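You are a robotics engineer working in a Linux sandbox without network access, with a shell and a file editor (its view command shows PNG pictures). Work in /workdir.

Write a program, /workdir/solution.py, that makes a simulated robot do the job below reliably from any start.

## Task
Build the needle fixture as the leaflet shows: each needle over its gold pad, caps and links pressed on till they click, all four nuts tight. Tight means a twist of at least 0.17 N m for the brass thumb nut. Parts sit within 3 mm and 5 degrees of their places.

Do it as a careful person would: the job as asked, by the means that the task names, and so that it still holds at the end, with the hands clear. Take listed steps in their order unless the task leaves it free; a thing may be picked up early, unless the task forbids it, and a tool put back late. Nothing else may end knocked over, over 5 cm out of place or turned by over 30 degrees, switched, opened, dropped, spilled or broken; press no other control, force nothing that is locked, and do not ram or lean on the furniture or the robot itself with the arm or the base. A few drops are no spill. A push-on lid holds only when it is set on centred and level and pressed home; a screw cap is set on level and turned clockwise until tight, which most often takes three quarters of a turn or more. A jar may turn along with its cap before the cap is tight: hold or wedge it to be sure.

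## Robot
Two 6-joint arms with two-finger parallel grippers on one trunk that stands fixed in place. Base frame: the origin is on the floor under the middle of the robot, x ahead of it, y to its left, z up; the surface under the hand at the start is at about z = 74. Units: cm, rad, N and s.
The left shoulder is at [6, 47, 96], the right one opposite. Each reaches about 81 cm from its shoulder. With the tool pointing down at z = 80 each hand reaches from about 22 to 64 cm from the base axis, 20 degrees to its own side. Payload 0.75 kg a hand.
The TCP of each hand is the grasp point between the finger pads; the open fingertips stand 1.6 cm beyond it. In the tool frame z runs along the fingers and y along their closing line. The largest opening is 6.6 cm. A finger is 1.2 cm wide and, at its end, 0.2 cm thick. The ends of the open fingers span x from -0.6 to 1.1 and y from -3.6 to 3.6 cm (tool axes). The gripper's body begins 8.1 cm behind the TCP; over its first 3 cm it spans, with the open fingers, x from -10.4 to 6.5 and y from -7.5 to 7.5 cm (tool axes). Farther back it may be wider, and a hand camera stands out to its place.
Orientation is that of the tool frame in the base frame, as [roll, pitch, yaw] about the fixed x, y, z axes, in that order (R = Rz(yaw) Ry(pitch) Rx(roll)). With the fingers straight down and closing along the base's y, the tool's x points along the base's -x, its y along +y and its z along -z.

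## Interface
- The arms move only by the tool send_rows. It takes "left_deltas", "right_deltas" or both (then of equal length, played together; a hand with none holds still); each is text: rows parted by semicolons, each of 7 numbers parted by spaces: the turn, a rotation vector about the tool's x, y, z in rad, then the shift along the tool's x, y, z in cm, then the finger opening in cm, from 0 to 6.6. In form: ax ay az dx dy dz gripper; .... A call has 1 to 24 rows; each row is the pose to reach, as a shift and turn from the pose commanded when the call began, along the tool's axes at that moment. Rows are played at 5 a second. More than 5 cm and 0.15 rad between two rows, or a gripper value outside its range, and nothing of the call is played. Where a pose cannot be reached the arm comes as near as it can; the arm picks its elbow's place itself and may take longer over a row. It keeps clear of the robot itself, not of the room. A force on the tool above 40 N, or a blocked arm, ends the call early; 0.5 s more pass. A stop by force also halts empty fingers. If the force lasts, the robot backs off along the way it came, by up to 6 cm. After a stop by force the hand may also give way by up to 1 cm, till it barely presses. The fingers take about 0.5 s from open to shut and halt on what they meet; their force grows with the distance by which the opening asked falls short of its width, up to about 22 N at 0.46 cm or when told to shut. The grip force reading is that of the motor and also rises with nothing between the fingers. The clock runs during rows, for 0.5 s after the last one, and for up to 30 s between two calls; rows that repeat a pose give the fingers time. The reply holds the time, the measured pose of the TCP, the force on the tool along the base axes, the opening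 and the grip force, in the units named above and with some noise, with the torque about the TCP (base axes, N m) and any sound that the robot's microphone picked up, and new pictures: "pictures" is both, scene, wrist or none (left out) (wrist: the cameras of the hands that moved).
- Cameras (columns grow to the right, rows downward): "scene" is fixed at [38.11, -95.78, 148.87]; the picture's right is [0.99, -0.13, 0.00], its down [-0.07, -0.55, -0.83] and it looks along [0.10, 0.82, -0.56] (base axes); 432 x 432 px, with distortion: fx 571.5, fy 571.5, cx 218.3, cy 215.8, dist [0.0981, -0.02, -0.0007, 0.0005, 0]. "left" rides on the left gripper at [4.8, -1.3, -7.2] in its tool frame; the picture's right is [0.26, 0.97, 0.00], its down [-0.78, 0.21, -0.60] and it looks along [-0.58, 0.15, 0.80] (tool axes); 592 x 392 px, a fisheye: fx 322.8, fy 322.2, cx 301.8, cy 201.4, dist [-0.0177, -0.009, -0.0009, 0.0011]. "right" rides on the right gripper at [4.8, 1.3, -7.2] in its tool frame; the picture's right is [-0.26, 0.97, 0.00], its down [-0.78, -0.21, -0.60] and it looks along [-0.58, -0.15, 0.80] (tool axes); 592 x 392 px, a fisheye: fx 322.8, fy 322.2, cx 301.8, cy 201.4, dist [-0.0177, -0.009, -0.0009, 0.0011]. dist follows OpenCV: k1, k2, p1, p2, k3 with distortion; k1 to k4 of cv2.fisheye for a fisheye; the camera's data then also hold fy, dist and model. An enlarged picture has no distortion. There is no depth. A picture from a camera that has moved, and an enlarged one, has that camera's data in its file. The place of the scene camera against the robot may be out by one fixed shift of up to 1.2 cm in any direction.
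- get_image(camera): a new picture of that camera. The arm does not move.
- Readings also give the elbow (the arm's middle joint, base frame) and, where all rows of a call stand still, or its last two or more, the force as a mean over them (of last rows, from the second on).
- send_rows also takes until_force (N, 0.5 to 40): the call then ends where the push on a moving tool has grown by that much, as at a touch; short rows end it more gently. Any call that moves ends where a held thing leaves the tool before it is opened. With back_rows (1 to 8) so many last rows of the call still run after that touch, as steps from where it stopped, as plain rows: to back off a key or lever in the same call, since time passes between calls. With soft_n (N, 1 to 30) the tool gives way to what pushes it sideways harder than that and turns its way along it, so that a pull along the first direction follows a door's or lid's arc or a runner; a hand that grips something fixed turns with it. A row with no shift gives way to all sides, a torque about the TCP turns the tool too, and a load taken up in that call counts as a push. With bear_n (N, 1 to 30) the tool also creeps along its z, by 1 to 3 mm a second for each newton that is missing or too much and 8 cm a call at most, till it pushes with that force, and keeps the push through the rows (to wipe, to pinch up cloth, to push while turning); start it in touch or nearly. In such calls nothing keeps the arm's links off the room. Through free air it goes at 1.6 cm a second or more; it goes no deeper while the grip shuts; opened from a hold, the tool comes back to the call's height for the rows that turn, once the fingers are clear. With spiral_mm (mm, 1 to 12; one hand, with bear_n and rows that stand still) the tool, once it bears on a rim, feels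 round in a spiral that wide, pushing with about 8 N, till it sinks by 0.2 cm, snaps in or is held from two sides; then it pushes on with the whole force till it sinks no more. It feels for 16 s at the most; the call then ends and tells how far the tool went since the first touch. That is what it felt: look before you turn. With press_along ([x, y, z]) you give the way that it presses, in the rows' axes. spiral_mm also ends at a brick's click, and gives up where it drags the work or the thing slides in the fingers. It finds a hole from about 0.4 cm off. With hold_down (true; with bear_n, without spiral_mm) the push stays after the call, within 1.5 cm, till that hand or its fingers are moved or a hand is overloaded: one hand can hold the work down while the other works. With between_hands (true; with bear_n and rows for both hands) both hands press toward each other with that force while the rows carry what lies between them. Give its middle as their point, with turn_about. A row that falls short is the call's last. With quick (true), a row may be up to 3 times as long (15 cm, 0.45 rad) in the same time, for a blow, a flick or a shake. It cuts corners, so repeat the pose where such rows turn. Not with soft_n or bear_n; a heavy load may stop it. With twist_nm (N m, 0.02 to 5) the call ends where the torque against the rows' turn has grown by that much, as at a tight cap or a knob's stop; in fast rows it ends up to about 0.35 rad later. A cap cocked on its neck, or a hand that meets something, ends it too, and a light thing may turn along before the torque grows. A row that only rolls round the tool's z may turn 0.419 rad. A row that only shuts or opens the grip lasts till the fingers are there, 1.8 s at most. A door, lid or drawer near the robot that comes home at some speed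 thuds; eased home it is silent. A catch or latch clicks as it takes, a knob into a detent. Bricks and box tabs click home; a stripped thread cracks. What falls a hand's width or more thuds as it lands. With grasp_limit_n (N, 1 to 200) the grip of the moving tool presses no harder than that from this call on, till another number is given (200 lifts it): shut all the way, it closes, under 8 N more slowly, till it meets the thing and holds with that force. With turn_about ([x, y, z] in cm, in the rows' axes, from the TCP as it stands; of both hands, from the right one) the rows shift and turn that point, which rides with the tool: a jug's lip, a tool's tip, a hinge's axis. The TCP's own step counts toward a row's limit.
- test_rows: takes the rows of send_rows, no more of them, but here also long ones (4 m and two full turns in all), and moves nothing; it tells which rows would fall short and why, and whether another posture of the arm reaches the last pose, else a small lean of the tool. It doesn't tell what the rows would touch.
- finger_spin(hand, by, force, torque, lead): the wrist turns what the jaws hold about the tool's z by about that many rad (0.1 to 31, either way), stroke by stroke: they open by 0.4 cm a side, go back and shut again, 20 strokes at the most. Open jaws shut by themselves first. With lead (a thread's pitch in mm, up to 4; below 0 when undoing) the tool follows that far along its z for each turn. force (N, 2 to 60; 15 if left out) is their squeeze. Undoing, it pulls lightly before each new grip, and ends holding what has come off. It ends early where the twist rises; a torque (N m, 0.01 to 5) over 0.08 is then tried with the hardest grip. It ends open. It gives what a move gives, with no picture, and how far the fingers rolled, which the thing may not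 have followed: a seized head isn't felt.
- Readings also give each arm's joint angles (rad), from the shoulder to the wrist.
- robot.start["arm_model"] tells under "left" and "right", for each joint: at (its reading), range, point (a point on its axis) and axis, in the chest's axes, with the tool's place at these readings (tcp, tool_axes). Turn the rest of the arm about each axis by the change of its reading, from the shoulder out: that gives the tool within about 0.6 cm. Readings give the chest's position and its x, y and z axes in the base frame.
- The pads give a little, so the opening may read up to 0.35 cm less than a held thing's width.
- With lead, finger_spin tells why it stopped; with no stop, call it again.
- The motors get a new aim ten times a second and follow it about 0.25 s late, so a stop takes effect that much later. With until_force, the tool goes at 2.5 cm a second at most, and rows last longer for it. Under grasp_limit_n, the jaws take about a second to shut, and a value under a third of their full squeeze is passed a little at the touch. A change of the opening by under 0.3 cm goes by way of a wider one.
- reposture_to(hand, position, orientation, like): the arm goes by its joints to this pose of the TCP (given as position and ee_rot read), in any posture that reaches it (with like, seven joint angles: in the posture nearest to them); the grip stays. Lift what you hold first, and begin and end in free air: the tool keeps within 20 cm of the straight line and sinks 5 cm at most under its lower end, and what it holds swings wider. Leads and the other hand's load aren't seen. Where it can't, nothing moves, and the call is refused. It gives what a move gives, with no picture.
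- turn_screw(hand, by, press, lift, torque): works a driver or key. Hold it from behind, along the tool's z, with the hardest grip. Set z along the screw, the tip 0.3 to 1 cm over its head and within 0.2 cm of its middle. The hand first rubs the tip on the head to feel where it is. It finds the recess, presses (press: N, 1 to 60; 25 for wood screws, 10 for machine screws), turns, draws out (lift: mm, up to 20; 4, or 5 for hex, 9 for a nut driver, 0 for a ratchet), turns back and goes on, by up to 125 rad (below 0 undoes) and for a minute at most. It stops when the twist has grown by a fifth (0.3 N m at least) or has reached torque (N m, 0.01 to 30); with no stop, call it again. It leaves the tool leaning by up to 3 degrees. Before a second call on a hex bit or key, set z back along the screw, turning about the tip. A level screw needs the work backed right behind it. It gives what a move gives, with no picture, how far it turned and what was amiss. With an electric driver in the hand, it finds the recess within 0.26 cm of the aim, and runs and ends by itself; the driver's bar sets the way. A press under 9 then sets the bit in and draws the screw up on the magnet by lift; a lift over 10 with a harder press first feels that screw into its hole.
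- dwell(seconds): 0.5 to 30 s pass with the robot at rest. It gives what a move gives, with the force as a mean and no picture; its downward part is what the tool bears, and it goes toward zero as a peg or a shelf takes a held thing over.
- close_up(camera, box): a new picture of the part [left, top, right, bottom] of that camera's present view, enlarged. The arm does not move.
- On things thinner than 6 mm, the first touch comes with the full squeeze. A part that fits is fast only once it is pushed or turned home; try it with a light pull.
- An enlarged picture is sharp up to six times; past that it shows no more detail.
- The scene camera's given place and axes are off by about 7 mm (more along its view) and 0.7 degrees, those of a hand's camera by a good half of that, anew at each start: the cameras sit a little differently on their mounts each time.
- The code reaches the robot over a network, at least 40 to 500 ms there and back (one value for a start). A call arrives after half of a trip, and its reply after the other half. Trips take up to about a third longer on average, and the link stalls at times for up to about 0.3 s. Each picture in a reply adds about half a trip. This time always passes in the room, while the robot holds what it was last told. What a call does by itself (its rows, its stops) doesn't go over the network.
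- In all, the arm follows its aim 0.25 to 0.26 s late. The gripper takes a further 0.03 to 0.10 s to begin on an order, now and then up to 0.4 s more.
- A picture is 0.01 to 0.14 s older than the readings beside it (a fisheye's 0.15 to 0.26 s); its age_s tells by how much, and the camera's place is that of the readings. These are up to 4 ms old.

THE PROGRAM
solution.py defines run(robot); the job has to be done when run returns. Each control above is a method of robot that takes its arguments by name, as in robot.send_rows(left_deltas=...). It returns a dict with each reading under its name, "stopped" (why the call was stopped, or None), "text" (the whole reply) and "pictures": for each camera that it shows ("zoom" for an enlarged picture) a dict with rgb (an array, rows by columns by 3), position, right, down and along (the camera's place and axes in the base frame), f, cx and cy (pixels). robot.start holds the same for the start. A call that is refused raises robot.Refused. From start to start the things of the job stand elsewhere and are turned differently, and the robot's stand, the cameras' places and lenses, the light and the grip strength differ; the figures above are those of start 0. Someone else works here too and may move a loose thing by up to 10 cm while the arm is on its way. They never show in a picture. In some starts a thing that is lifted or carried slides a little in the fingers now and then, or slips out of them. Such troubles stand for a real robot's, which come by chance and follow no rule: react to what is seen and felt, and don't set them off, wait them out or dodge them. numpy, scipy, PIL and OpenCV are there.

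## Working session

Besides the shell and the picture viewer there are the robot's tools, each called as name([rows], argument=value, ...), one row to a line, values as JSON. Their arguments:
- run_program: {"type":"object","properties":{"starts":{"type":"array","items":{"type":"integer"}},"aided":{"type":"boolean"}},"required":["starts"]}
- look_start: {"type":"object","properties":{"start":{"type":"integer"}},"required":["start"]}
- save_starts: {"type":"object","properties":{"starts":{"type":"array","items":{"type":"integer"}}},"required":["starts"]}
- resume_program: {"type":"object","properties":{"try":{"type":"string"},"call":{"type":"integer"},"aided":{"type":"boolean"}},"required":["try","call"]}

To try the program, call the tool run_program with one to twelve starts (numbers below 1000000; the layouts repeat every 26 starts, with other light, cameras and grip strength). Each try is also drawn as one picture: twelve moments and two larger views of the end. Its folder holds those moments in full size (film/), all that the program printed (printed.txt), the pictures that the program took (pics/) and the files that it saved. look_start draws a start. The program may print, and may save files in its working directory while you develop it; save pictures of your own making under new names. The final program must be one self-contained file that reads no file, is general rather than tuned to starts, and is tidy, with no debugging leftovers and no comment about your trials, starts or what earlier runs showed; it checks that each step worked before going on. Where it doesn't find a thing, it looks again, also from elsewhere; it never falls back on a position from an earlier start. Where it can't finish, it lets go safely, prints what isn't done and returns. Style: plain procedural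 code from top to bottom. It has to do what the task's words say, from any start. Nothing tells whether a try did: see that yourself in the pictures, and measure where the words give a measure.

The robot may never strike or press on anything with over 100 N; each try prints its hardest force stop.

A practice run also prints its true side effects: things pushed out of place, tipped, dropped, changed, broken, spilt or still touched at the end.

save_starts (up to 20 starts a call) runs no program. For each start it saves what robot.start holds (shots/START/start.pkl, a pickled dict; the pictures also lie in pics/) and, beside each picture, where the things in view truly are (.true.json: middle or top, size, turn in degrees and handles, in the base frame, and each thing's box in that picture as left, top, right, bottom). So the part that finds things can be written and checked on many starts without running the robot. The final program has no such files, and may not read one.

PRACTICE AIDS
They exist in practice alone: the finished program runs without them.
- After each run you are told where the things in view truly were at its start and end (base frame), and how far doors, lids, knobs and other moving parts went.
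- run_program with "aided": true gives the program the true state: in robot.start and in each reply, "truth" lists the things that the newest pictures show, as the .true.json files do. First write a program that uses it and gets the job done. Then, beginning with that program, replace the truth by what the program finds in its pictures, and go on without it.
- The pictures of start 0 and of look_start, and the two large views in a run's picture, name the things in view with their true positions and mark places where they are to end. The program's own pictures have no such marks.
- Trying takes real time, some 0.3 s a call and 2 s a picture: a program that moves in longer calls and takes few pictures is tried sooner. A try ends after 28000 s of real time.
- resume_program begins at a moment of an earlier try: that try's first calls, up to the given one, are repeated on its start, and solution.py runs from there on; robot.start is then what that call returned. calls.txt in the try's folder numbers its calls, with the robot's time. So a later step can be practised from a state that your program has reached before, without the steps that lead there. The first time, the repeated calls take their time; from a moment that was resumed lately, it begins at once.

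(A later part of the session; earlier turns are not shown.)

```bash
cd /workdir; cat src/50_shapes.py src/55_map.py
```

```text
# ---------------------------------------------------------------- shapes

def circle(x, y, z, radius):
    angle = np.linspace(0, 2 * np.pi, int(np.clip(radius * 40, 4, 48)), endpoint=False)
    return np.c_[x + radius * np.cos(angle), y + radius * np.sin(angle), z + 0 * angle,
                 -np.sin(angle), np.cos(angle), 0 * angle]


def rectangle(x, y, z, half_x, half_y):
    corners = [(x + i * half_x, y + j * half_y, z) for i, j in ((1, 1), (-1, 1), (-1, -1), (1, -1), (1, 1))]
    return np.concatenate([line(a, b, 0.25, 0.1) for a, b in zip(corners, corners[1:])])


@cache
def outline(mark):
    return circle(*mark) if len(mark) == 4 else rectangle(*mark)


def solid_edges(solid, eye):
    x, y, bottom, top, *size = solid
    if len(size) == 1:
        toward = np.arctan2(eye[1] - y, eye[0] - x)
        spread = np.arccos(min(1.0, size[0] / (np.hypot(eye[0] - x, eye[1] - y) + 1e-9)))
        posts = [(x + size[0] * np.cos(a), y + size[0] * np.sin(a)) for a in (toward + spread, toward - spread)]
    else:
        posts = [(x + i * size[0], y + j * size[1]) for i in (-1, 1) for j in (-1, 1)]
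    side_on = np.hypot(eye[0] - x, eye[1] - y) / np.linalg.norm(eye - [x, y, top])
    edges = [line((*post, bottom), (*post, top), 0.15 / side_on, 0.1) for post in posts if (top - bottom) * side_on > 0.3]
    return np.concatenate(edges + [outline((x, y, z, *size)) for z in (top, bottom)])


def hidden(points, eye, solids, grow=-0.02):
    """Which points lie behind or in one of the solids, seen from eye."""
    way = eye - points
    way[np.abs(way) < 1e-9] = 1e-9
    out = np.zeros(len(points), bool)
    for x, y, bottom, top, *size in solids:
        at = points - [x, y, (bottom + top) / 2]
        half = np.array([size[0], size[-1], (top - bottom) / 2]) + grow
        ends = np.array([(-half - at) / way, (half - at) / way])
        enter, leave = ends.min(axis=0).max(axis=1), ends.max(axis=0).min(axis=1)
        if len(size) == 1:
            a, b = (way[:, :2] ** 2).sum(axis=1), (way[:, :2] * at[:, :2]).sum(axis=1)
            root = np.sqrt(np.maximum(b * b - a * ((at[:, :2] ** 2).sum(axis=1) - half[0] ** 2), 0))
            enter, leave = np.maximum(enter, (-b - root) / a), np.minimum(leave, (-b + root) / a)
        out |= np.maximum(enter, 0) < leave
    return out


def edges_from(shape, pose, eye):
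    """Points with directions on those edges of a shape at pose that can be seen from eye."""
    eye = apply(inv(pose), eye)
    edges = np.concatenate([solid_edges(solid, eye) for solid in shape["solids"]]
                           + [outline(mark) for mark in shape["marks"]])
    edges = edges[~hidden(edges[:, :3], eye, shape["solids"])]
    return np.c_[apply(pose, edges[:, :3]), edges[:, 3:] @ pose[:3, :3].T]


@cache
def filling(solid, share, spacing):
    """Points that fill the inner share of a solid."""
    x, y, bottom, top, *size = solid
    half = np.array([size[0], size[-1], (top - bottom) / 2]) * share
    points = np.stack(np.meshgrid(*[np.linspace(-h, h, int(2 * h / spacing) + 2) for h in half]), axis=3).reshape(-1, 3)
    if len(size) == 1:
        points[:, :2] *= np.minimum(1, half[0] / (np.linalg.norm(points[:, :2], axis=1, keepdims=True) + 1e-9))
    return points + [x, y, (bottom + top) / 2]


def body_of(shape, spacing=0.4):
    return np.concatenate([filling(solid, 1.0, spacing) for solid in shape["solids"]])


def core_of(shape):
    """Points that show in the shape's own colour from any side."""
    bulky = [solid for solid in shape["solids"] if solid[-1] > 0.25]
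    return np.concatenate([filling(solid, 0.7, 1.0) for solid in bulky])


def middle_of(shape):
    body = body_of(shape, 20.0)
    return (body.min(axis=0) + body.max(axis=0)) / 2


def radius_of(shape):
    return np.linalg.norm(body_of(shape) - middle_of(shape), axis=1).max()


def run_on(shape, pose, edges):
    """The shape's lengthwise edges drawn on past its ends, where none should show."""
    axis, ends = pose[:3, 0], body_of(shape)[:, 0]
    long = edges[np.abs(edges[:, 3:] @ axis) > 0.999]
    moved = np.concatenate([long + np.r_[way * 0.4 * np.ptp(ends) * axis, 0, 0, 0] for way in (-1, 1)])
    along = (moved[:, :3] - pose[:3, 3]) @ axis
    return moved[((along < ends.min() - 0.3) | (along > ends.max() + 0.3)) & (shape["period"] > 0)]


def resting(shape, rest):
    """The shape's pose as it lies on or over the table, its middle over the origin."""
    T = frame(R=rot([0, rest[1], 0]) @ rot([rest[0], 0, 0]))
    middle = apply(T, middle_of(shape))
    return shifted(T, [-middle[0], -middle[1], TABLE + rest[2] - apply(T, body_of(shape))[:, 2].min()])


# ---------------------------------------------------------------- a shape's place in pictures

def likeness(image, colour):
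    """From 1 where the picture has that colour to 0 where it clearly has not."""
    red, green, blue = np.log(image.astype(np.float32) + 10).transpose(2, 0, 1)
    values = (red - green, blue - green, np.maximum(np.maximum(red, green), blue))
    off = sum(np.abs(np.clip(value, low, high) - value) for value, (low, high) in zip(values, COLOURS[colour]))
    return np.clip(1 - off / 0.12, 0, 1)


def edge_field(image):
    """Each pixel's edge as a vector at twice its angle, of a length that saturates at 1."""
    level = np.sqrt(cv2.GaussianBlur(image.astype(np.float32), (0, 0), 0.6) + 20)
    du, dv = cv2.Sobel(level, -1, 1, 0), cv2.Sobel(level, -1, 0, 1)
    field = np.dstack([(du * du - dv * dv).sum(axis=2), 2 * (du * dv).sum(axis=2)])
    strength = np.linalg.norm(field, axis=2, keepdims=True)
    return field / (strength + (1.0 + 2.0 * np.sqrt(np.percentile(strength, 30))) ** 2)


def doubled(directions):
    """What edge_field shows along lines that run in these directions."""
    angle = 2 * np.arctan2(directions[:, 1], directions[:, 0])
    return -np.c_[np.cos(angle), np.sin(angle)]


def balanced(expected):
    """Weights that add up to 1 and keep edges of one direction from outvoting the rest."""
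    weights = np.exp(6 * (expected @ expected.T - 1)).sum(axis=1) ** -0.7
    return weights / weights.sum()


def evidence(view, colour):
    """Edges and colour in one picture, blank where fingers are."""
    layers = np.dstack([edge_field(view["rgb"]), likeness(view["rgb"], colour) - 0.5])
    return (layers * (view["clear"] > 0.008)[..., None]).astype(np.float32)


def spot(view, shape, rest, centre, radius):
    """Likely poses of a shape that rests so, within radius of centre, each with a score."""
    pose = resting(shape, rest)
    edges = edges_from(shape, pose, np.array([0.01, 0.01, 1000.0]))
    blanks = run_on(shape, pose, edges)
    scale = np.clip(32 / radius_of(shape), 5, 8)
    half = int(radius_of(shape) * scale) + 2
    low = np.asarray(centre)[:2] - radius - half / scale
    _, pixels = from_above(view, low, low + 2 * (radius + half / scale), np.median(edges[:, 2]), scale)
    shrink = np.median(np.linalg.norm(np.diff(pixels[::8], axis=1), axis=2))
    flat = {"rgb": sample(softened(view, 0.4 * shrink), pixels), "clear": sample(view["clear"], pixels)}
    layers = cv2.GaussianBlur(evidence(flat, shape["colour"]), (0, 0), 0.7)
    rows, columns = np.nonzero(layers[half:-half, half:-half, 2] > 0.2)
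    if len(rows) < 12:
        return []
    first = np.maximum([rows.min() - half, columns.min() - half], 0)
    layers = layers[first[0]:rows.max() + 3 * half, first[1]:columns.max() + 3 * half]
    size = [fft.next_fast_len(n, real=True) for n in layers.shape[:2]]
    spectrum = fft.rfft2(layers.transpose(2, 0, 1), size)
    period = shape["period"] if rest[0] % np.pi == 0 and rest[1] % np.pi == 0 else 2 * np.pi
    score = np.zeros(np.subtract(layers.shape[:2], 2 * half), np.float32)
    turn = score.copy()
    core, weights = apply(pose, core_of(shape)), balanced(doubled(edges[:, 3:]))
    for yaw in np.linspace(0, period, int(period * radius_of(shape) * scale / 2.2) + 1, endpoint=False):
        R, kernel = rot_z(yaw), np.zeros((2 * half + 1, 2 * half + 1, 3), np.float32)
        expected = np.c_[doubled((edges[:, 3:] @ R.T)[:, 1::-1]), np.zeros(len(edges))]
        for points, values in ((edges[:, :3], expected * weights[:, None]), (core, np.array([0, 0, 0.3 / len(core)]))):
            i, j = half - np.round((points @ R.T)[:, :2] * scale).astype(int).T
            np.add.at(kernel, (i, j), values)
        match = fft.irfft2((spectrum * fft.rfft2(kernel.transpose(2, 0, 1), size)).sum(axis=0), size)
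        match = match[2 * half:len(layers), 2 * half:layers.shape[1]]
        turn[match > score] = yaw
        score = np.maximum(score, match)
    found = []
    for i, j in np.argwhere((score == cv2.dilate(score, np.ones((7, 7)))) & (score > 0.38)):
        R = rot_z(turn[i, j])
        spots = ((blanks[:, :3] @ R.T)[:, :2] * scale + [i + half, j + half])[:, ::-1]
        found.append((score[i, j] - running_on(layers, spots, (blanks[:, 3:] @ R.T)[:, 1::-1]),
                      flat_frame(*(low + (first + [i, j] + half) / scale), 0, turn[i, j]) @ pose))
    return found


def running_on(layers, pixels, directions):
    """The penalty for edges that show along these blank lines."""
    if not len(pixels):
        return 0.0
    return 0.5 * max(0.0, (sample(layers, pixels[None])[0, :, :2] * doubled(directions)).sum(axis=1).mean())


def pixel_motion(view, points, centre):
    """Pixels of points, and how they move with a shift and a turn about centre."""
    pixels = project(view, points)
    by_shift = np.stack([project(view, points + 1e-3 * e) - pixels for e in np.eye(3)], axis=2) / 1e-3
    return pixels, np.concatenate([by_shift, np.cross((points - centre)[:, None], by_shift)], axis=2)


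def nudged(pose, centre, step):
    R = rot(step[3:])
    return frame(centre + R @ (pose[:3, 3] - centre) + step[:3], R @ pose[:3, :3])


def agreement(cut, layers, shape, pose, steps):
    """How well edges and colour agree with the shape at each of some steps away from pose."""
    centre = apply(pose, middle_of(shape))
    edges = edges_from(shape, pose, cut["frame"][:3, 3])
    pixels, motion = pixel_motion(cut, np.r_[edges[:, :3], apply(pose, core_of(shape))], centre)
    count = len(edges)
    expected = doubled((motion[:count, :, :3] @ edges[:, 3:, None])[..., 0])
    seen = sample(layers, pixels + (steps @ motion.reshape(-1, 6).T).reshape(len(steps), -1, 2))
    clear = shown(cut, pixels, 0.008)
    weights = balanced(expected)
    return ((seen[:, :count, :2] * expected).sum(axis=2) @ weights / max(clear[:count] @ weights, cut["least"]),
            seen[:, count:, 2].sum(axis=1) / max(clear[count:].sum(), 0.4 * (len(pixels) - count)) + 0.5)


def hunt(cuts, shape, pose, spread, blurs=(3.0, 3.0, 2.0, 1.2, 1.2, 0.6), count=250):
    """A random search that closes in on the pose that agrees best; spread may be a matrix."""
    root = np.diag(spread) if np.ndim(spread) == 1 else spread
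    for blur in blurs:
        steps = RANDOM.normal(size=(count, len(root))) @ root
        steps[0] = 0
        score = 0
        for cut in cuts:
            if blur not in cut:
                cut[blur] = cv2.GaussianBlur(cut["layers"], (0, 0), blur)
            edges, colour = agreement(cut, cut[blur], shape, pose, steps)
            score = score + edges + 0.25 * colour
        best = steps[np.argsort(-score)[:count // 14]]
        step = best[:count // 40].mean(axis=0)
        pose = nudged(pose, apply(pose, middle_of(shape)), step)
        root = np.linalg.qr(np.r_[(best - step) / np.sqrt(len(best)), 0.3 * root], mode="r")
    return pose


def fit(cuts, shape, pose, prior, spread, reaches=(5, 3, 2, 2)):
    """Lays the shape's edges on those of the pictures, within spread of the pose prior."""
    middle = middle_of(shape)
    for reach in reaches:
        centre = apply(pose, middle)
        off = np.r_[centre - apply(prior, middle), rot_vector(pose[:3, :3] @ prior[:3, :3].T)]
        rows, gaps = [], []
        for cut in cuts:
            edges = edges_from(shape, pose, cut["frame"][:3, 3])
            found_at, across, found = find_edges(cut, edges, reach)
            pixels, motion = pixel_motion(cut, edges[:, :3], centre)
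            found &= shown(cut, pixels, 0.008)
            rows.append((across[:, None] @ motion)[found, 0])
            gaps.append(((found_at - pixels) * across).sum(axis=1)[found])
        rows, gaps, step = np.concatenate(rows), np.concatenate(gaps), np.zeros(6)
        for _ in range(4):
            weight = 0.5 / np.sqrt(1 + ((gaps - rows @ step) / (reach / 4)) ** 2)
            step = np.linalg.lstsq(np.r_[rows * weight[:, None], np.diag(1 / spread)],
                                   np.r_[gaps * weight, -off / spread], rcond=None)[0]
        pose = nudged(pose, centre, step)
    return pose


def cuts_around(views, shape, pose, extra, scale):
    cuts = [cut_out(view, apply(pose, middle_of(shape)), radius_of(shape) + extra, scale) for view in views]
    return [dict(cut, layers=evidence(cut, shape["colour"])) for cut in cuts]


def rate(cuts, shape, pose):
    """The share of the shape's edges, and of its colour, that the pictures show."""
    return np.mean([agreement(cut, cut["layers"], shape, pose, np.zeros((1, 6))) for cut in cuts], axis=0)[:, 0]


def merit_of(views, kind, pose):
    """How sure it is that a part lies at pose: its edges and colour show, end where it ends, and it is borne."""
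    shape = SHAPES[kind]
    cuts = cuts_around(views, shape, pose, 0.8 * radius_of(shape), np.clip(100 / radius_of(shape), 18, 30))
    shares = np.array([rate([cut], shape, pose) for cut in cuts])
    merit = shares[:, 0].mean() - 0.8 * max(0.0, 0.5 - shares[:, 1].max())
    for cut in cuts:
        blanks = run_on(shape, pose, edges_from(shape, pose, cut["frame"][:3, 3]))
        pixels = project(cut, blanks[:, :3])
        merit -= running_on(cut["layers"], pixels, project(cut, blanks[:, :3] + 0.01 * blanks[:, 3:]) - pixels) / len(cuts)
    lowest = apply(pose, body_of(shape))[:, 2].min() - TABLE
    steep = abs(pose[2, 0]) - 0.72 if "arm" in kind else 0.0
    return merit - 0.2 * max(0.0, -0.5 - lowest, lowest - 5.5, 5 * steep)


def rolled(pose, angle):
    """A needle arm's pose turned about its bar."""
    return pose @ frame((0, 0, 0.44), rot([angle, 0, 0])) @ frame((0, 0, -0.44))


def best_of(cuts, shape, poses):
    return max(poses, key=lambda pose: rate(cuts, shape, pose) @ [1, 0.3])


def make_out(views, kind, guesses, slack, depth=0.05, tilt=0.004):
    """The pose of a part that agrees best with the views, from some guesses."""
    shape = SHAPES[kind]
    scale = np.clip(75 / radius_of(shape), 14, 28)
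    cuts = cuts_around(views, shape, guesses[0], 2.5 * slack + depth + 1.0, scale)
    turn = 0.08 if shape["period"] or lean_of(guesses[0]) > 0.3 else 1e-3
    rough = best_of(cuts, shape, [hunt(cuts, shape, guess, np.array([slack, slack, depth, tilt, tilt, turn])) for guess in guesses])
    cuts = cuts_around(views, shape, rough, 0.4, 1.6 * scale)
    return fit(cuts, shape, rough, rough, np.array([3, 3, 0.05 + depth, tilt, tilt, 3 * turn]))


def make_out_arm(views, kind, guess, rolls):
    """The same for a needle arm, which may lie at any height and slant and on any side."""
    shape = SHAPES[kind]
    middle = apply(guess, middle_of(shape))
    back = (views[0]["frame"][:3, 3] - middle) / (views[0]["frame"][2, 3] - middle[2])
    cuts = cuts_around(views, shape, guess, 3.0, 11)
    search = np.r_[np.diag([0.3, 0.3, 0.1, 0.2, 0.2, 0.08]), [np.r_[0.5 * back, 0, 0, 0]]]
    flipped = nudged(guess, middle, np.array([0, 0, 0, 0, 0, np.pi]))
    starts = [shifted(pose, height * back) for pose in (guess, flipped) for height in (0.0, 1.0)]
    rough = best_of(cuts, shape, [hunt(cuts, shape, start, search) for start in starts])
    cuts = cuts_around(views, shape, rough, 1.6, 22)
    poses = []
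    for angle in np.linspace(0, 2 * np.pi, rolls, endpoint=False):
        search = np.r_[np.diag([0.12, 0.12, 0.12, 0.03, 0.03, 0.02]), [np.r_[0, 0, 0, 0.25 * rough[:3, 0]]]]
        pose = hunt(cuts, shape, rolled(rough, angle), search, (3.0, 2.0, 1.2, 0.6))
        poses.append(fit(cuts, shape, pose, pose, np.array([1, 1, 1, 0.3, 0.3, 0.3])))
    return max(poses, key=lambda pose: rate(cuts, shape, pose) @ [1, 0.3] + 0.02 * pose[2, 2])


# ---------------------------------------------------------------- a map of the table

def map_points(z, step=1):
    x, y = np.mgrid[0:MAP_SIZE[0]:step, 0:MAP_SIZE[1]:step] * CELL + MAP_LOW[:, None, None]
    return np.dstack([x, y, np.full(x.shape, z)])


def cells_of(points):
    cells = np.clip(np.round((points[..., :2] - MAP_LOW) / CELL).astype(int), 0, np.subtract(MAP_SIZE, 1))
    return cells[..., 0], cells[..., 1]


def widened(layer, distance):
    size = 2 * int(round(distance / CELL)) + 1
    return cv2.dilate(layer.astype(np.float32), cv2.getStructuringElement(cv2.MORPH_ELLIPSE, (size, size)))


def table_colour(views, plate):
    """The table's colour for one camera, taken from round the base."""
    corners = plate_corners(plate, 3.0, TABLE - PLATE_TOP)
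    ring = np.concatenate([line(a, b, 0.5)[:, :3] for a, b in zip(corners, np.roll(corners, 1, axis=0))])
    colours = []
    for view in views:
        pixels = project(view, ring)
        colours.append(sample(view["rgb"], pixels[None])[0][shown(view, pixels)])
    colours = np.log(np.concatenate(colours) + 10.0)
    grey = np.ptp(colours, axis=1) < 0.2
    colours = colours[grey] if grey.sum() > 20 else colours
    return np.median(colours[colours[:, 1] >= np.percentile(colours[:, 1], 40)], axis=0)


def bare_table(view, colour):
    """The pixels that show the table: wide, smooth stretches of its colour."""
    level = np.log(softened(view, 0.7 + view["f"] / 900) + 10) - colour
    slope = np.hypot(cv2.Sobel(level, -1, 1, 0), cv2.Sobel(level, -1, 0, 1)).max(axis=2) / 8 * view["f"] / 34
    bare = (np.ptp(level, axis=2) < 0.1) & (np.abs(level[..., 1] + 0.05) < 0.42) & (slope < 0.35) & (view["clear"] > 0.015)
    _, labels, stats, _ = cv2.connectedComponentsWithStats(bare.astype(np.uint8), connectivity=4)
    return (bare & (stats[labels, cv2.CC_STAT_AREA] > (0.2 * view["f"]) ** 2)).astype(np.uint8)


def note_table(bench, view, colour):
    """Strikes from the map whatever the view looks through on its way to the bare table."""
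    bare = bare_table(view, colour)
    points = map_points(TABLE)
    bench["free"] |= sample(bare, project(view, points.reshape(-1, 3)).reshape(MAP_SIZE + (2,))) > 0
    for level, z in zip(bench["solid"], LEVELS):
        points = map_points(TABLE + z, 2)[level]
        if len(points):
            pixels = np.clip(project(view, points), 0, np.subtract(bare.shape[::-1], 1)).astype(int)
            level[level] = bare[pixels[:, 1], pixels[:, 0]] == 0


def heights(things):
    """How high some shapes, each at its pose, stand over each cell of the table."""
    layer = np.zeros(MAP_SIZE, np.float32)
    for shape, pose in things:
        points = apply(pose, body_of(shape, 0.18))
        np.maximum.at(layer, cells_of(points), np.maximum(points[:, 2] - TABLE, 0.05))
    return layer


def shapes_of(parts):
    return [(SHAPES[part["kind"]], part["pose"]) for part in parts]


def on_base(bench, plate):
    """The base and what is fitted to it, were it at plate."""
    return [(BASE, plate)] + [(SHAPES[part["kind"]], plate @ part["goal"]) for part in bench["fitted"]]


def note_clutter(bench):
    """Notes where things that are no part of the job stand, and how high they may be."""
    bench["free"] |= widened(heights(on_base(bench, bench["plate"]) + shapes_of(bench["parts"])) > 0, 1.2) > 0
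    _, labels, stats, _ = cv2.connectedComponentsWithStats((~bench["free"]).astype(np.uint8))
    bench["free"] |= stats[labels, cv2.CC_STAT_AREA] < 1.5 / CELL ** 2
    top = cv2.resize(np.cumprod(bench["solid"], axis=0).sum(axis=0).astype(np.float32), MAP_SIZE[::-1])
    top[:np.argmax(bench["free"].sum(axis=1) > 30 / CELL) + int(1.5 / CELL)] = 0
    bench["clutter"] = top * ~bench["free"]


def obstacles(things, clutter):
    """Height maps of what the hand must not touch, should keep off, had better keep off, and might touch."""
    layer = heights(things)
    layers = np.dstack([layer, widened(layer, 0.5), widened(layer, 1.2), clutter])
    return np.where(layers > 0, layers, [-0.4, -1, -1, -1]).astype(np.float32)
```

```bash
cd /workdir; cat src/57_stock.py src/60_plan.py
```

```text
# ---------------------------------------------------------------- the loose parts

def place_of(part):
    return apply(part["pose"], middle_of(SHAPES[part["kind"]]))


def box_round(centre, radius):
    return np.asarray(centre) + radius * np.r_[np.eye(3), -np.eye(3)]


def look_at(robot, arm, part, extra):
    return look(robot, arm, box_round(place_of(part), radius_of(SHAPES[part["kind"]]) + extra))


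def over_plate(plate, points, extra=0.0):
    return (np.abs(apply(inv(plate), points)[..., :2]) < PLATE_HALF + extra).all(axis=-1)


def others_than(bench, part):
    return [other for other in bench["parts"] if other is not part]


def lacking(bench, kind):
    return sum(part["kind"] == kind for part in bench["parts"] + bench["fitted"]) < SHAPES[kind]["count"]


def taken(bench, kind, pose):
    """Whether a known part fills the room of one at pose."""
    core = apply(pose, core_of(SHAPES[kind]))
    known = on_base(bench, bench["plate"])[1:] + shapes_of(bench["parts"])
    return any((cKDTree(apply(T, body_of(shape))).query(core)[0] < 0.4).mean() > 0.4 for shape, T in known)


def views_of(views, centre, radius):
    """The views that show most of a ball, the nearest to straight above it first."""
    def fault(view):
        way = view["frame"][:3, 3] - centre
        return 3 * (1 - shown(view, project(view, box_round(centre, radius))).mean()) - way[2] / np.linalg.norm(way)
    return [view for view in sorted(views, key=fault) if fault(view) < 0.2]


def hemmed_in(bench, kind, pose):
    """The doubt about a part with no bare table round it; only the needle arms have a rack to lie on."""
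    if "arm" in kind:
        return 0.0
    around = circle(0, 0, 0, radius_of(SHAPES[kind]) + 1.0)[:, :3] + apply(pose, middle_of(SHAPES[kind]))
    return 0.6 * max(0.0, 0.45 - (bench["free"][cells_of(around)] | over_plate(bench["plate"], around)).mean())


def examine(bench, views, kind, guess, rolls):
    """A part fitted to the views near guess, with its merit."""
    if "arm" in kind:
        pose = make_out_arm(views, kind, guess, rolls)
        return {"kind": kind, "pose": pose, "merit": merit_of(views, kind, pose) - 0.08 * (len(views) == 1)}
    depth = 0.8 if over_plate(bench["plate"], apply(guess, middle_of(SHAPES[kind]))) else 0.05
    groups = [views] if depth > 0.5 else [[view] for view in views]
    poses = [make_out(group, kind, [guess], 0.3, depth, depth / 10) for group in groups]
    merits = [merit_of(group, kind, pose) for group, pose in zip(groups, poses)]
    pose = poses[np.argmax(merits)]
    return {"kind": kind, "pose": pose, "merit": 0.7 * max(merits) + 0.3 * min(merits) - hemmed_in(bench, kind, pose)}


def inspect(robot, bench, part):
    """The part as two close views show it."""
    arm, views = call_on(robot, bench, nearest_arm(bench, place_of(part))), []
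    for lean, roll in ((0.0, 0.3), (0.35, -0.35), (0.2, 0.0)):
        if len(views) < 2 and view_from(robot, arm, place_of(part), 23, 0.3, lean, 0.0, roll):
            views.append(look_at(robot, arm, part, 2.0))
    return examine(bench, views, part["kind"], part["pose"], 4) if views else part


def candidates(bench, views, kind, rest, anywhere):
    """The best places for a part that rests so, each fitted to its view and to one more."""
    shape, finds, tried = SHAPES[kind], [], []
    spots = [(score - hemmed_in(bench, kind, pose), pose, view) for view in views
             for score, pose in spot(view, shape, rest, view["target"], 11)]
    for score, pose, view in sorted(spots, key=lambda item: -item[0]):
        centre = apply(pose, middle_of(shape))
        if score < 0.4 or len(tried) >= shape["count"] + 4 or sum(f["merit"] > SURE + 0.1 for f in finds) >= shape["count"]:
            break
        if (all(np.linalg.norm((centre - other)[:2]) > 0.3 * radius_of(shape) + 0.7 for other in tried)
                and (anywhere or not over_plate(bench["plate"], centre, -1.0)) and not taken(bench, kind, pose)):
            tried.append(centre)
            second = views_of([other for other in views if other is not view], centre, 0.8 * radius_of(shape))[:1]
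            finds.append(examine(bench, [view] + second, kind, pose, 1 if lean_of(pose) < 1 else 2))
    return finds


def take_stock(robot, bench, views, kind, anywhere):
    """Adds the parts of a kind that the views show, trying the likeliest rest first and looking closer when in doubt."""
    finds, looks = [], 0
    for rest in SHAPES[kind]["rests"] + [None]:
        if rest and lacking(bench, kind):
            finds = sorted(finds + candidates(bench, views, kind, rest, anywhere), key=lambda find: -find["merit"])
        while finds and finds[0]["merit"] > (LIKELY if rest else 0.38) and lacking(bench, kind) and looks < 6:
            find = finds.pop(0)
            before = find  #D
            if not taken(bench, kind, find["pose"]) and (find["merit"] < SURE or "arm" in kind):
                find, looks = inspect(robot, bench, find), looks + 1
                note("inspect %s %.2f -> %.2f" % (kind, before["merit"], find["merit"]), place_of(find).round(1), "lean %.0f" % np.degrees(lean_of(find["pose"])))  #D
            if find["merit"] > LIKELY + 0.05 and not taken(bench, kind, find["pose"]):
                bench["parts"].append(find)


def survey(robot, bench, targets, kinds, turn=0.0, anywhere=False):
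    """Looks down on each target, maps the table there and looks for what is lacking of these kinds."""
    TAG[0] = "survey"  #D
    views = []
    for target in targets:
        arm = call_on(robot, bench, nearest_arm(bench, target))
        view = look_down(robot, arm, target, turn)
        if view is not None:
            note_table(bench, view, arm["table"])
            views.append(view)
    TAG[0] = "inspect"  #D
    for kind in kinds:
        take_stock(robot, bench, views, kind, anywhere)
    note_clutter(bench)


def search(robot, bench, kind):
    """Looks for a lacking part where it was last seen, then round that place, then all over the table."""
    everywhere = apply(bench["first plate"], np.c_[SURVEY, np.zeros(len(SURVEY))])
    rounds = [(everywhere, 0.4), (everywhere + [4, -5, 0], -0.4)]
    if kind in bench["last seen"]:
        last = bench["last seen"][kind]
        rounds = [(last + [[0, -4, 0], [0, 4, 0]], 0.0), (last + [[8, 8, 0], [8, -8, 0], [-8, -8, 0], [-8, 8, 0]], 0.5)] + rounds
    known = len(bench["parts"])
    for targets, turn in rounds:
        if len(bench["parts"]) == known:
            note("search", kind, len(targets))  #D
            survey(robot, bench, targets, [kind], turn, True)
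    return len(bench["parts"]) > known


def lose(bench, part):
    """Strikes off a part that isn't where it was thought to be."""
    bench["parts"] = others_than(bench, part)
    bench["last seen"][part["kind"]] = place_of(part)


def lying_on(bench, part):
    """A part that lies on this one, or None."""
    mine = heights(shapes_of([part]))
    for other in others_than(bench, part):
        if "arm" in other["kind"] and place_of(other)[2] > place_of(part)[2]:
            if ((heights(shapes_of([other])) > 0) & (mine > 0)).sum() > 3:
                return other
    return None


# ---------------------------------------------------------------- choosing grips and places

@cache
def grips_for(kind):
    """All the ways to hold a kind of part: the fingertips' frame in its axes, the width, the opening and a cost."""
    grips = []
    for touch, (across, past), (wide, high), turns, most, rolls, cost in GRIPS[kind.split()[-1]]:
        leans = np.arange(-int(most / 0.15), int(most / 0.15) + 1) * 0.15
        for turn, lean, roll, spare in product(turns, leans, rolls, (1.6, 0.8)):
            T = frame(touch, rot([roll, 0, 0])) @ hand_frame((0, 0, 0), turn, lean) @ frame((across, 0, past))
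            width = wide * abs(np.cos(roll)) + high * abs(np.sin(roll))
            extra = 0.8 * (spare < 1) + 1.5 * abs(np.sin(2 * roll)) + 5 * (abs(lean) > 0.46 and cost < 5)
            grips.append((T, width, min(OPEN, width + spare), cost + extra))
    return np.array(grips, dtype=[("frame", float, (4, 4)), ("width", float), ("opening", float), ("cost", float)])


def fingertip_corners(tips, width):
    corners = np.array([[x, side, 0, 1.0] for x in (-0.5, 0.5) for side in (-1, 1)]) * np.ones((len(tips), 1, 1))
    corners[..., 1] *= width[:, None] / 2 + 0.18
    return (corners @ tips.transpose(0, 2, 1))[..., :3]


def off_table(tips, width):
    """The fingertips' frames raised to clear the table, and by how much."""
    lift = np.maximum(0, TABLE + 0.12 - fingertip_corners(tips, width)[..., 2].min(axis=1))
    tips = tips.copy()
    tips[:, 2, 3] += lift
    return tips, lift


@cache
def hand_points():
    """Points on the hand, and how each moves along y with the width held and with the opening."""
    low, high = np.array(FINGER_HULLS[0]).reshape(2, 4, 3)
    high = high[[0, 2, 1, 3]]
    finger = np.concatenate([low + t * (high - low) for t in (0, 0.15, 0.3, 0.5, 0.75, 1)])
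    outer = np.tile([0, 0, 0.5, 0.5], 6)
    still = np.zeros(len(HAND_BODY))
    return (np.r_[finger, finger * [1, -1, 1], HAND_BODY], np.r_[0.5 - outer, outer - 0.5, still], np.r_[outer, -outer, still])


def hand_costs(arm, tips, grips, layers):
    """How awkward each of some fingertip frames is: leaning, near the joints' stops or near things; inf if it won't do."""
    shape = tips.shape[:-2]
    tips, grips = tips.reshape(-1, 4, 4), np.broadcast_to(grips, shape).ravel()
    costs = np.full(len(tips), np.inf)
    rows = np.nonzero(tips[:, 2, 2] < -0.6)[0]
    margin = margin_of(arm, rough_joints(arm, tips[rows]))
    rows, margin = rows[margin > 0.03], margin[margin > 0.03]
    points, by_width, by_opening = hand_points()
    for first in range(0, len(rows), 2000):
        some, slack = rows[first:first + 2000], margin[first:first + 2000]
        local = np.tile(points, (len(some), 1, 1))
        local[..., 1] += grips["width"][some, None] * by_width + grips["opening"][some, None] * by_opening
        world = local @ tips[some, :3, :3].transpose(0, 2, 1) + tips[some, None, :3, 3]
        depth = (layers[cells_of(world)] - (world[..., 2:] - TABLE)).clip(0)
        near = depth.max(axis=1).clip(0, 0.5)[:, 1:3] @ [4, 1.2] + 3 * np.tanh(depth[..., 3].sum(axis=1) / 12)
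        cost = near + 5 * (1 + tips[some, 2, 2]) + 6 * np.maximum(0, 0.2 - slack)
        costs[some] = np.where(depth[..., 0].max(axis=1) > 0.1, np.inf, cost)
    return costs.reshape(shape)


def clutter_near(bench, point):
    """The clutter's heights; what a part at point lies on or beside can't be high."""
    near = np.linalg.norm(map_points(0)[..., :2] - point[:2], axis=2) < 3.5
    return np.where(near, bench["clutter"].clip(0, 2.0), bench["clutter"])


def room_for(bench, part):
    things = on_base(bench, bench["plate"]) + shapes_of(others_than(bench, part))
    return obstacles(things, clutter_near(bench, place_of(part)))


def pick_costs(arm, part, layers):
    """The cost of taking a part with each of its grips."""
    grips = grips_for(part["kind"])
    tips, lift = off_table(part["pose"] @ grips["frame"], grips["width"])
    costs = hand_costs(arm, tips, grips, layers) + grips["cost"] + np.where(lift < 0.45, 3 * lift, np.inf)
    for tip in part.get("failed", []):
        costs += 4 * np.exp(-(np.abs(tips - tip)[:, :3] ** 2).sum(axis=(1, 2)))
    return costs


def turns_of(kind):
    period = SHAPES[kind]["period"] or np.pi / 12
    return np.array([frame(R=rot_z(turn)) for turn in np.arange(0, 2 * np.pi - 1e-3, period)])


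def site_costs(bench, arm, step, grips, plate):
    """The cost of fitting a part, held with each of the grips, at each of the turns at which it fits."""
    kind, goal, _ = step
    tips = (plate @ flat_frame(*goal) @ turns_of(kind))[:, None] @ grips["frame"]
    costs = hand_costs(arm, tips, grips, obstacles(on_base(bench, plate), bench["clutter"])) + 8 * (1 + tips[..., 2, 2])
    roll = -arm["sign"] * rough_joints(arm, tips)[..., 5]
    return costs + (3 * np.maximum(0, roll + 0.3) if kind == "nut" else 0.1 * np.abs(roll))


def fitting_costs(bench, arm, step, plate):
    """The same for all the grips of a part, at the best turn."""
    grips = grips_for(step[0])
    costs = np.full(len(grips), np.inf)
    costs[grips["cost"] < 5] = site_costs(bench, arm, step, grips[grips["cost"] < 5], plate).min(axis=0)
    return costs


def direct_way(bench, part, step):
    """The cost, the arm and the grip with which a part is best taken and fitted in one go."""
    layers, ways = room_for(bench, part), []
    for arm in bench["arms"]:
        costs = pick_costs(arm, part, layers) + fitting_costs(bench, arm, step, bench["plate"])
        ways.append((costs.min(), arm, grips_for(part["kind"])[costs.argmin()]))
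    return min(ways, key=lambda way: way[0])


def free_places(bench, arm, part, rest):
    """Random poses in which a part could be set down, and how cramped each is."""
    shape = SHAPES[part["kind"]]
    used = heights(on_base(bench, bench["plate"]) + shapes_of(others_than(bench, part))) > 0
    room = cv2.distanceTransform((bench["free"] & ~used & ~bench["reserved"]).astype(np.uint8), cv2.DIST_L2, 5) * CELL
    reach = np.linalg.norm(map_points(0)[..., :2] - arm["points"][1, :2], axis=2)
    spots = map_points(0)[(room > 1.0) & (reach < 70) & (map_points(0)[..., 0] < bench["first plate"][0, 3] + 9)]
    if not len(spots):
        return np.zeros((0, 4, 4)), np.zeros(0)
    poses = np.tile(np.eye(4), (8000, 1, 1))
    poses[:, :3, 3] = RANDOM.choice(spots, len(poses))
    poses[:, :3, :3] = Rotation.from_rotvec(RANDOM.uniform(-np.pi, np.pi, (len(poses), 1)) * [0, 0, 1]).as_matrix()
    poses = poses @ resting(shape, rest)
    body = body_of(shape, 1.2)
    gaps = room[cells_of(body @ poses[:, :3, :3].transpose(0, 2, 1) + poses[:, None, :3, 3])].min(axis=1)
    chosen = np.nonzero(gaps > 0.7)[0][:700]
    return poses[chosen], 1.5 * np.maximum(0, 2.0 - gaps[chosen])


def fewer(costs, count):
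    """The indices of some of the cheapest of the finite costs, chosen with a little chance."""
    order = np.argsort(costs + RANDOM.uniform(0, 2.5, len(costs)))[:count]
    return order[np.isfinite(costs[order])]


def onward_costs(bench, step, poses, layers, upright):
    """The cost of going on from each pose: of fitting the part from there, or else of standing it up."""
    grips = grips_for(step[0])
    site = apply(bench["planned plate"], step[1][:3])
    worker = nearest_arm(bench, site)
    costs = 25 + 0.5 * np.abs(np.linalg.norm(poses[:, :2, 3] - worker["points"][1, :2], axis=1) - 45)
    for arm in bench["arms"]:
        after = fitting_costs(bench, arm, step, bench["planned plate"]) if upright else np.where(
            grips["frame"][:, 2, 2] < -0.65, 8.0, np.inf)
        down = np.min(poses[:1, 2, :3] @ grips["frame"][:, :3, 2].T, axis=0) < -0.6
        some = fewer(np.where(down, after + grips["cost"], np.inf), 50)
        if len(some):
            tips, lift = off_table((poses[:, None] @ grips["frame"][some]).reshape(-1, 4, 4), np.tile(grips["width"][some], len(poses)))
            then = hand_costs(arm, tips.reshape(len(poses), -1, 4, 4), grips[some], layers) + (after + grips["cost"])[some]
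            costs = np.minimum(costs, (then + np.where(lift < 0.45, 3 * lift, np.inf).reshape(then.shape)).min(axis=1))
    return costs


def best_put(bench, arm, part, grips, costs):
    """The cost, the grip and the pose with which a part is best set down on its way to the base."""
    step = next(step for step in STEPS[len(bench["fitted"]):] if step[0] == part["kind"])
    layers = obstacles(on_base(bench, bench["plate"]) + shapes_of(others_than(bench, part)), bench["clutter"])
    upright = SHAPES[part["kind"]]["rests"][0]
    rests = [(upright, 0)] + [((roll, upright[1], 0), 1.0) for roll in (-0.3, 0.3) if "arm" in part["kind"]]
    rests += [((roll, 0, 0), 40.0) for roll in (-QUARTER, QUARTER)]
    best = (np.inf, None, None)
    for rest, extra in rests:
        down = resting(SHAPES[part["kind"]], rest)[2, :3] @ grips["frame"][:, :3, 2].T < -0.6
        some = fewer(np.where(down, costs, np.inf), 20)
        if not len(some) or costs[some].min() + extra > best[0] - 3:
            continue
        poses, cramped = free_places(bench, arm, part, rest)
        totals = hand_costs(arm, poses[:, None] @ grips["frame"][some], grips[some], layers) + costs[some] + cramped[:, None]
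        able = np.isfinite(totals).any(axis=1)
        if able.any():
            poses, totals = poses[able], totals[able]
            far = np.linalg.norm(poses[:, :2, 3] - place_of(part)[:2], axis=1)
            totals += (onward_costs(bench, step, poses, layers, extra < 20) + extra + 0.02 * far)[:, None]
            i, j = np.unravel_index(totals.argmin(), totals.shape)
            best = min(best, (totals[i, j], grips[some[j]], poses[i]), key=lambda way: way[0])
    return best


def relay_way(bench, part):
    """The cost, the arm and the grip with which a part is best taken to a better place."""
    layers, ways = room_for(bench, part), []
    for arm in bench["arms"]:
        cost, grip, _ = best_put(bench, arm, part, grips_for(part["kind"]), pick_costs(arm, part, layers))
        ways.append((cost, arm, grip))
    return min(ways, key=lambda way: way[0])
```

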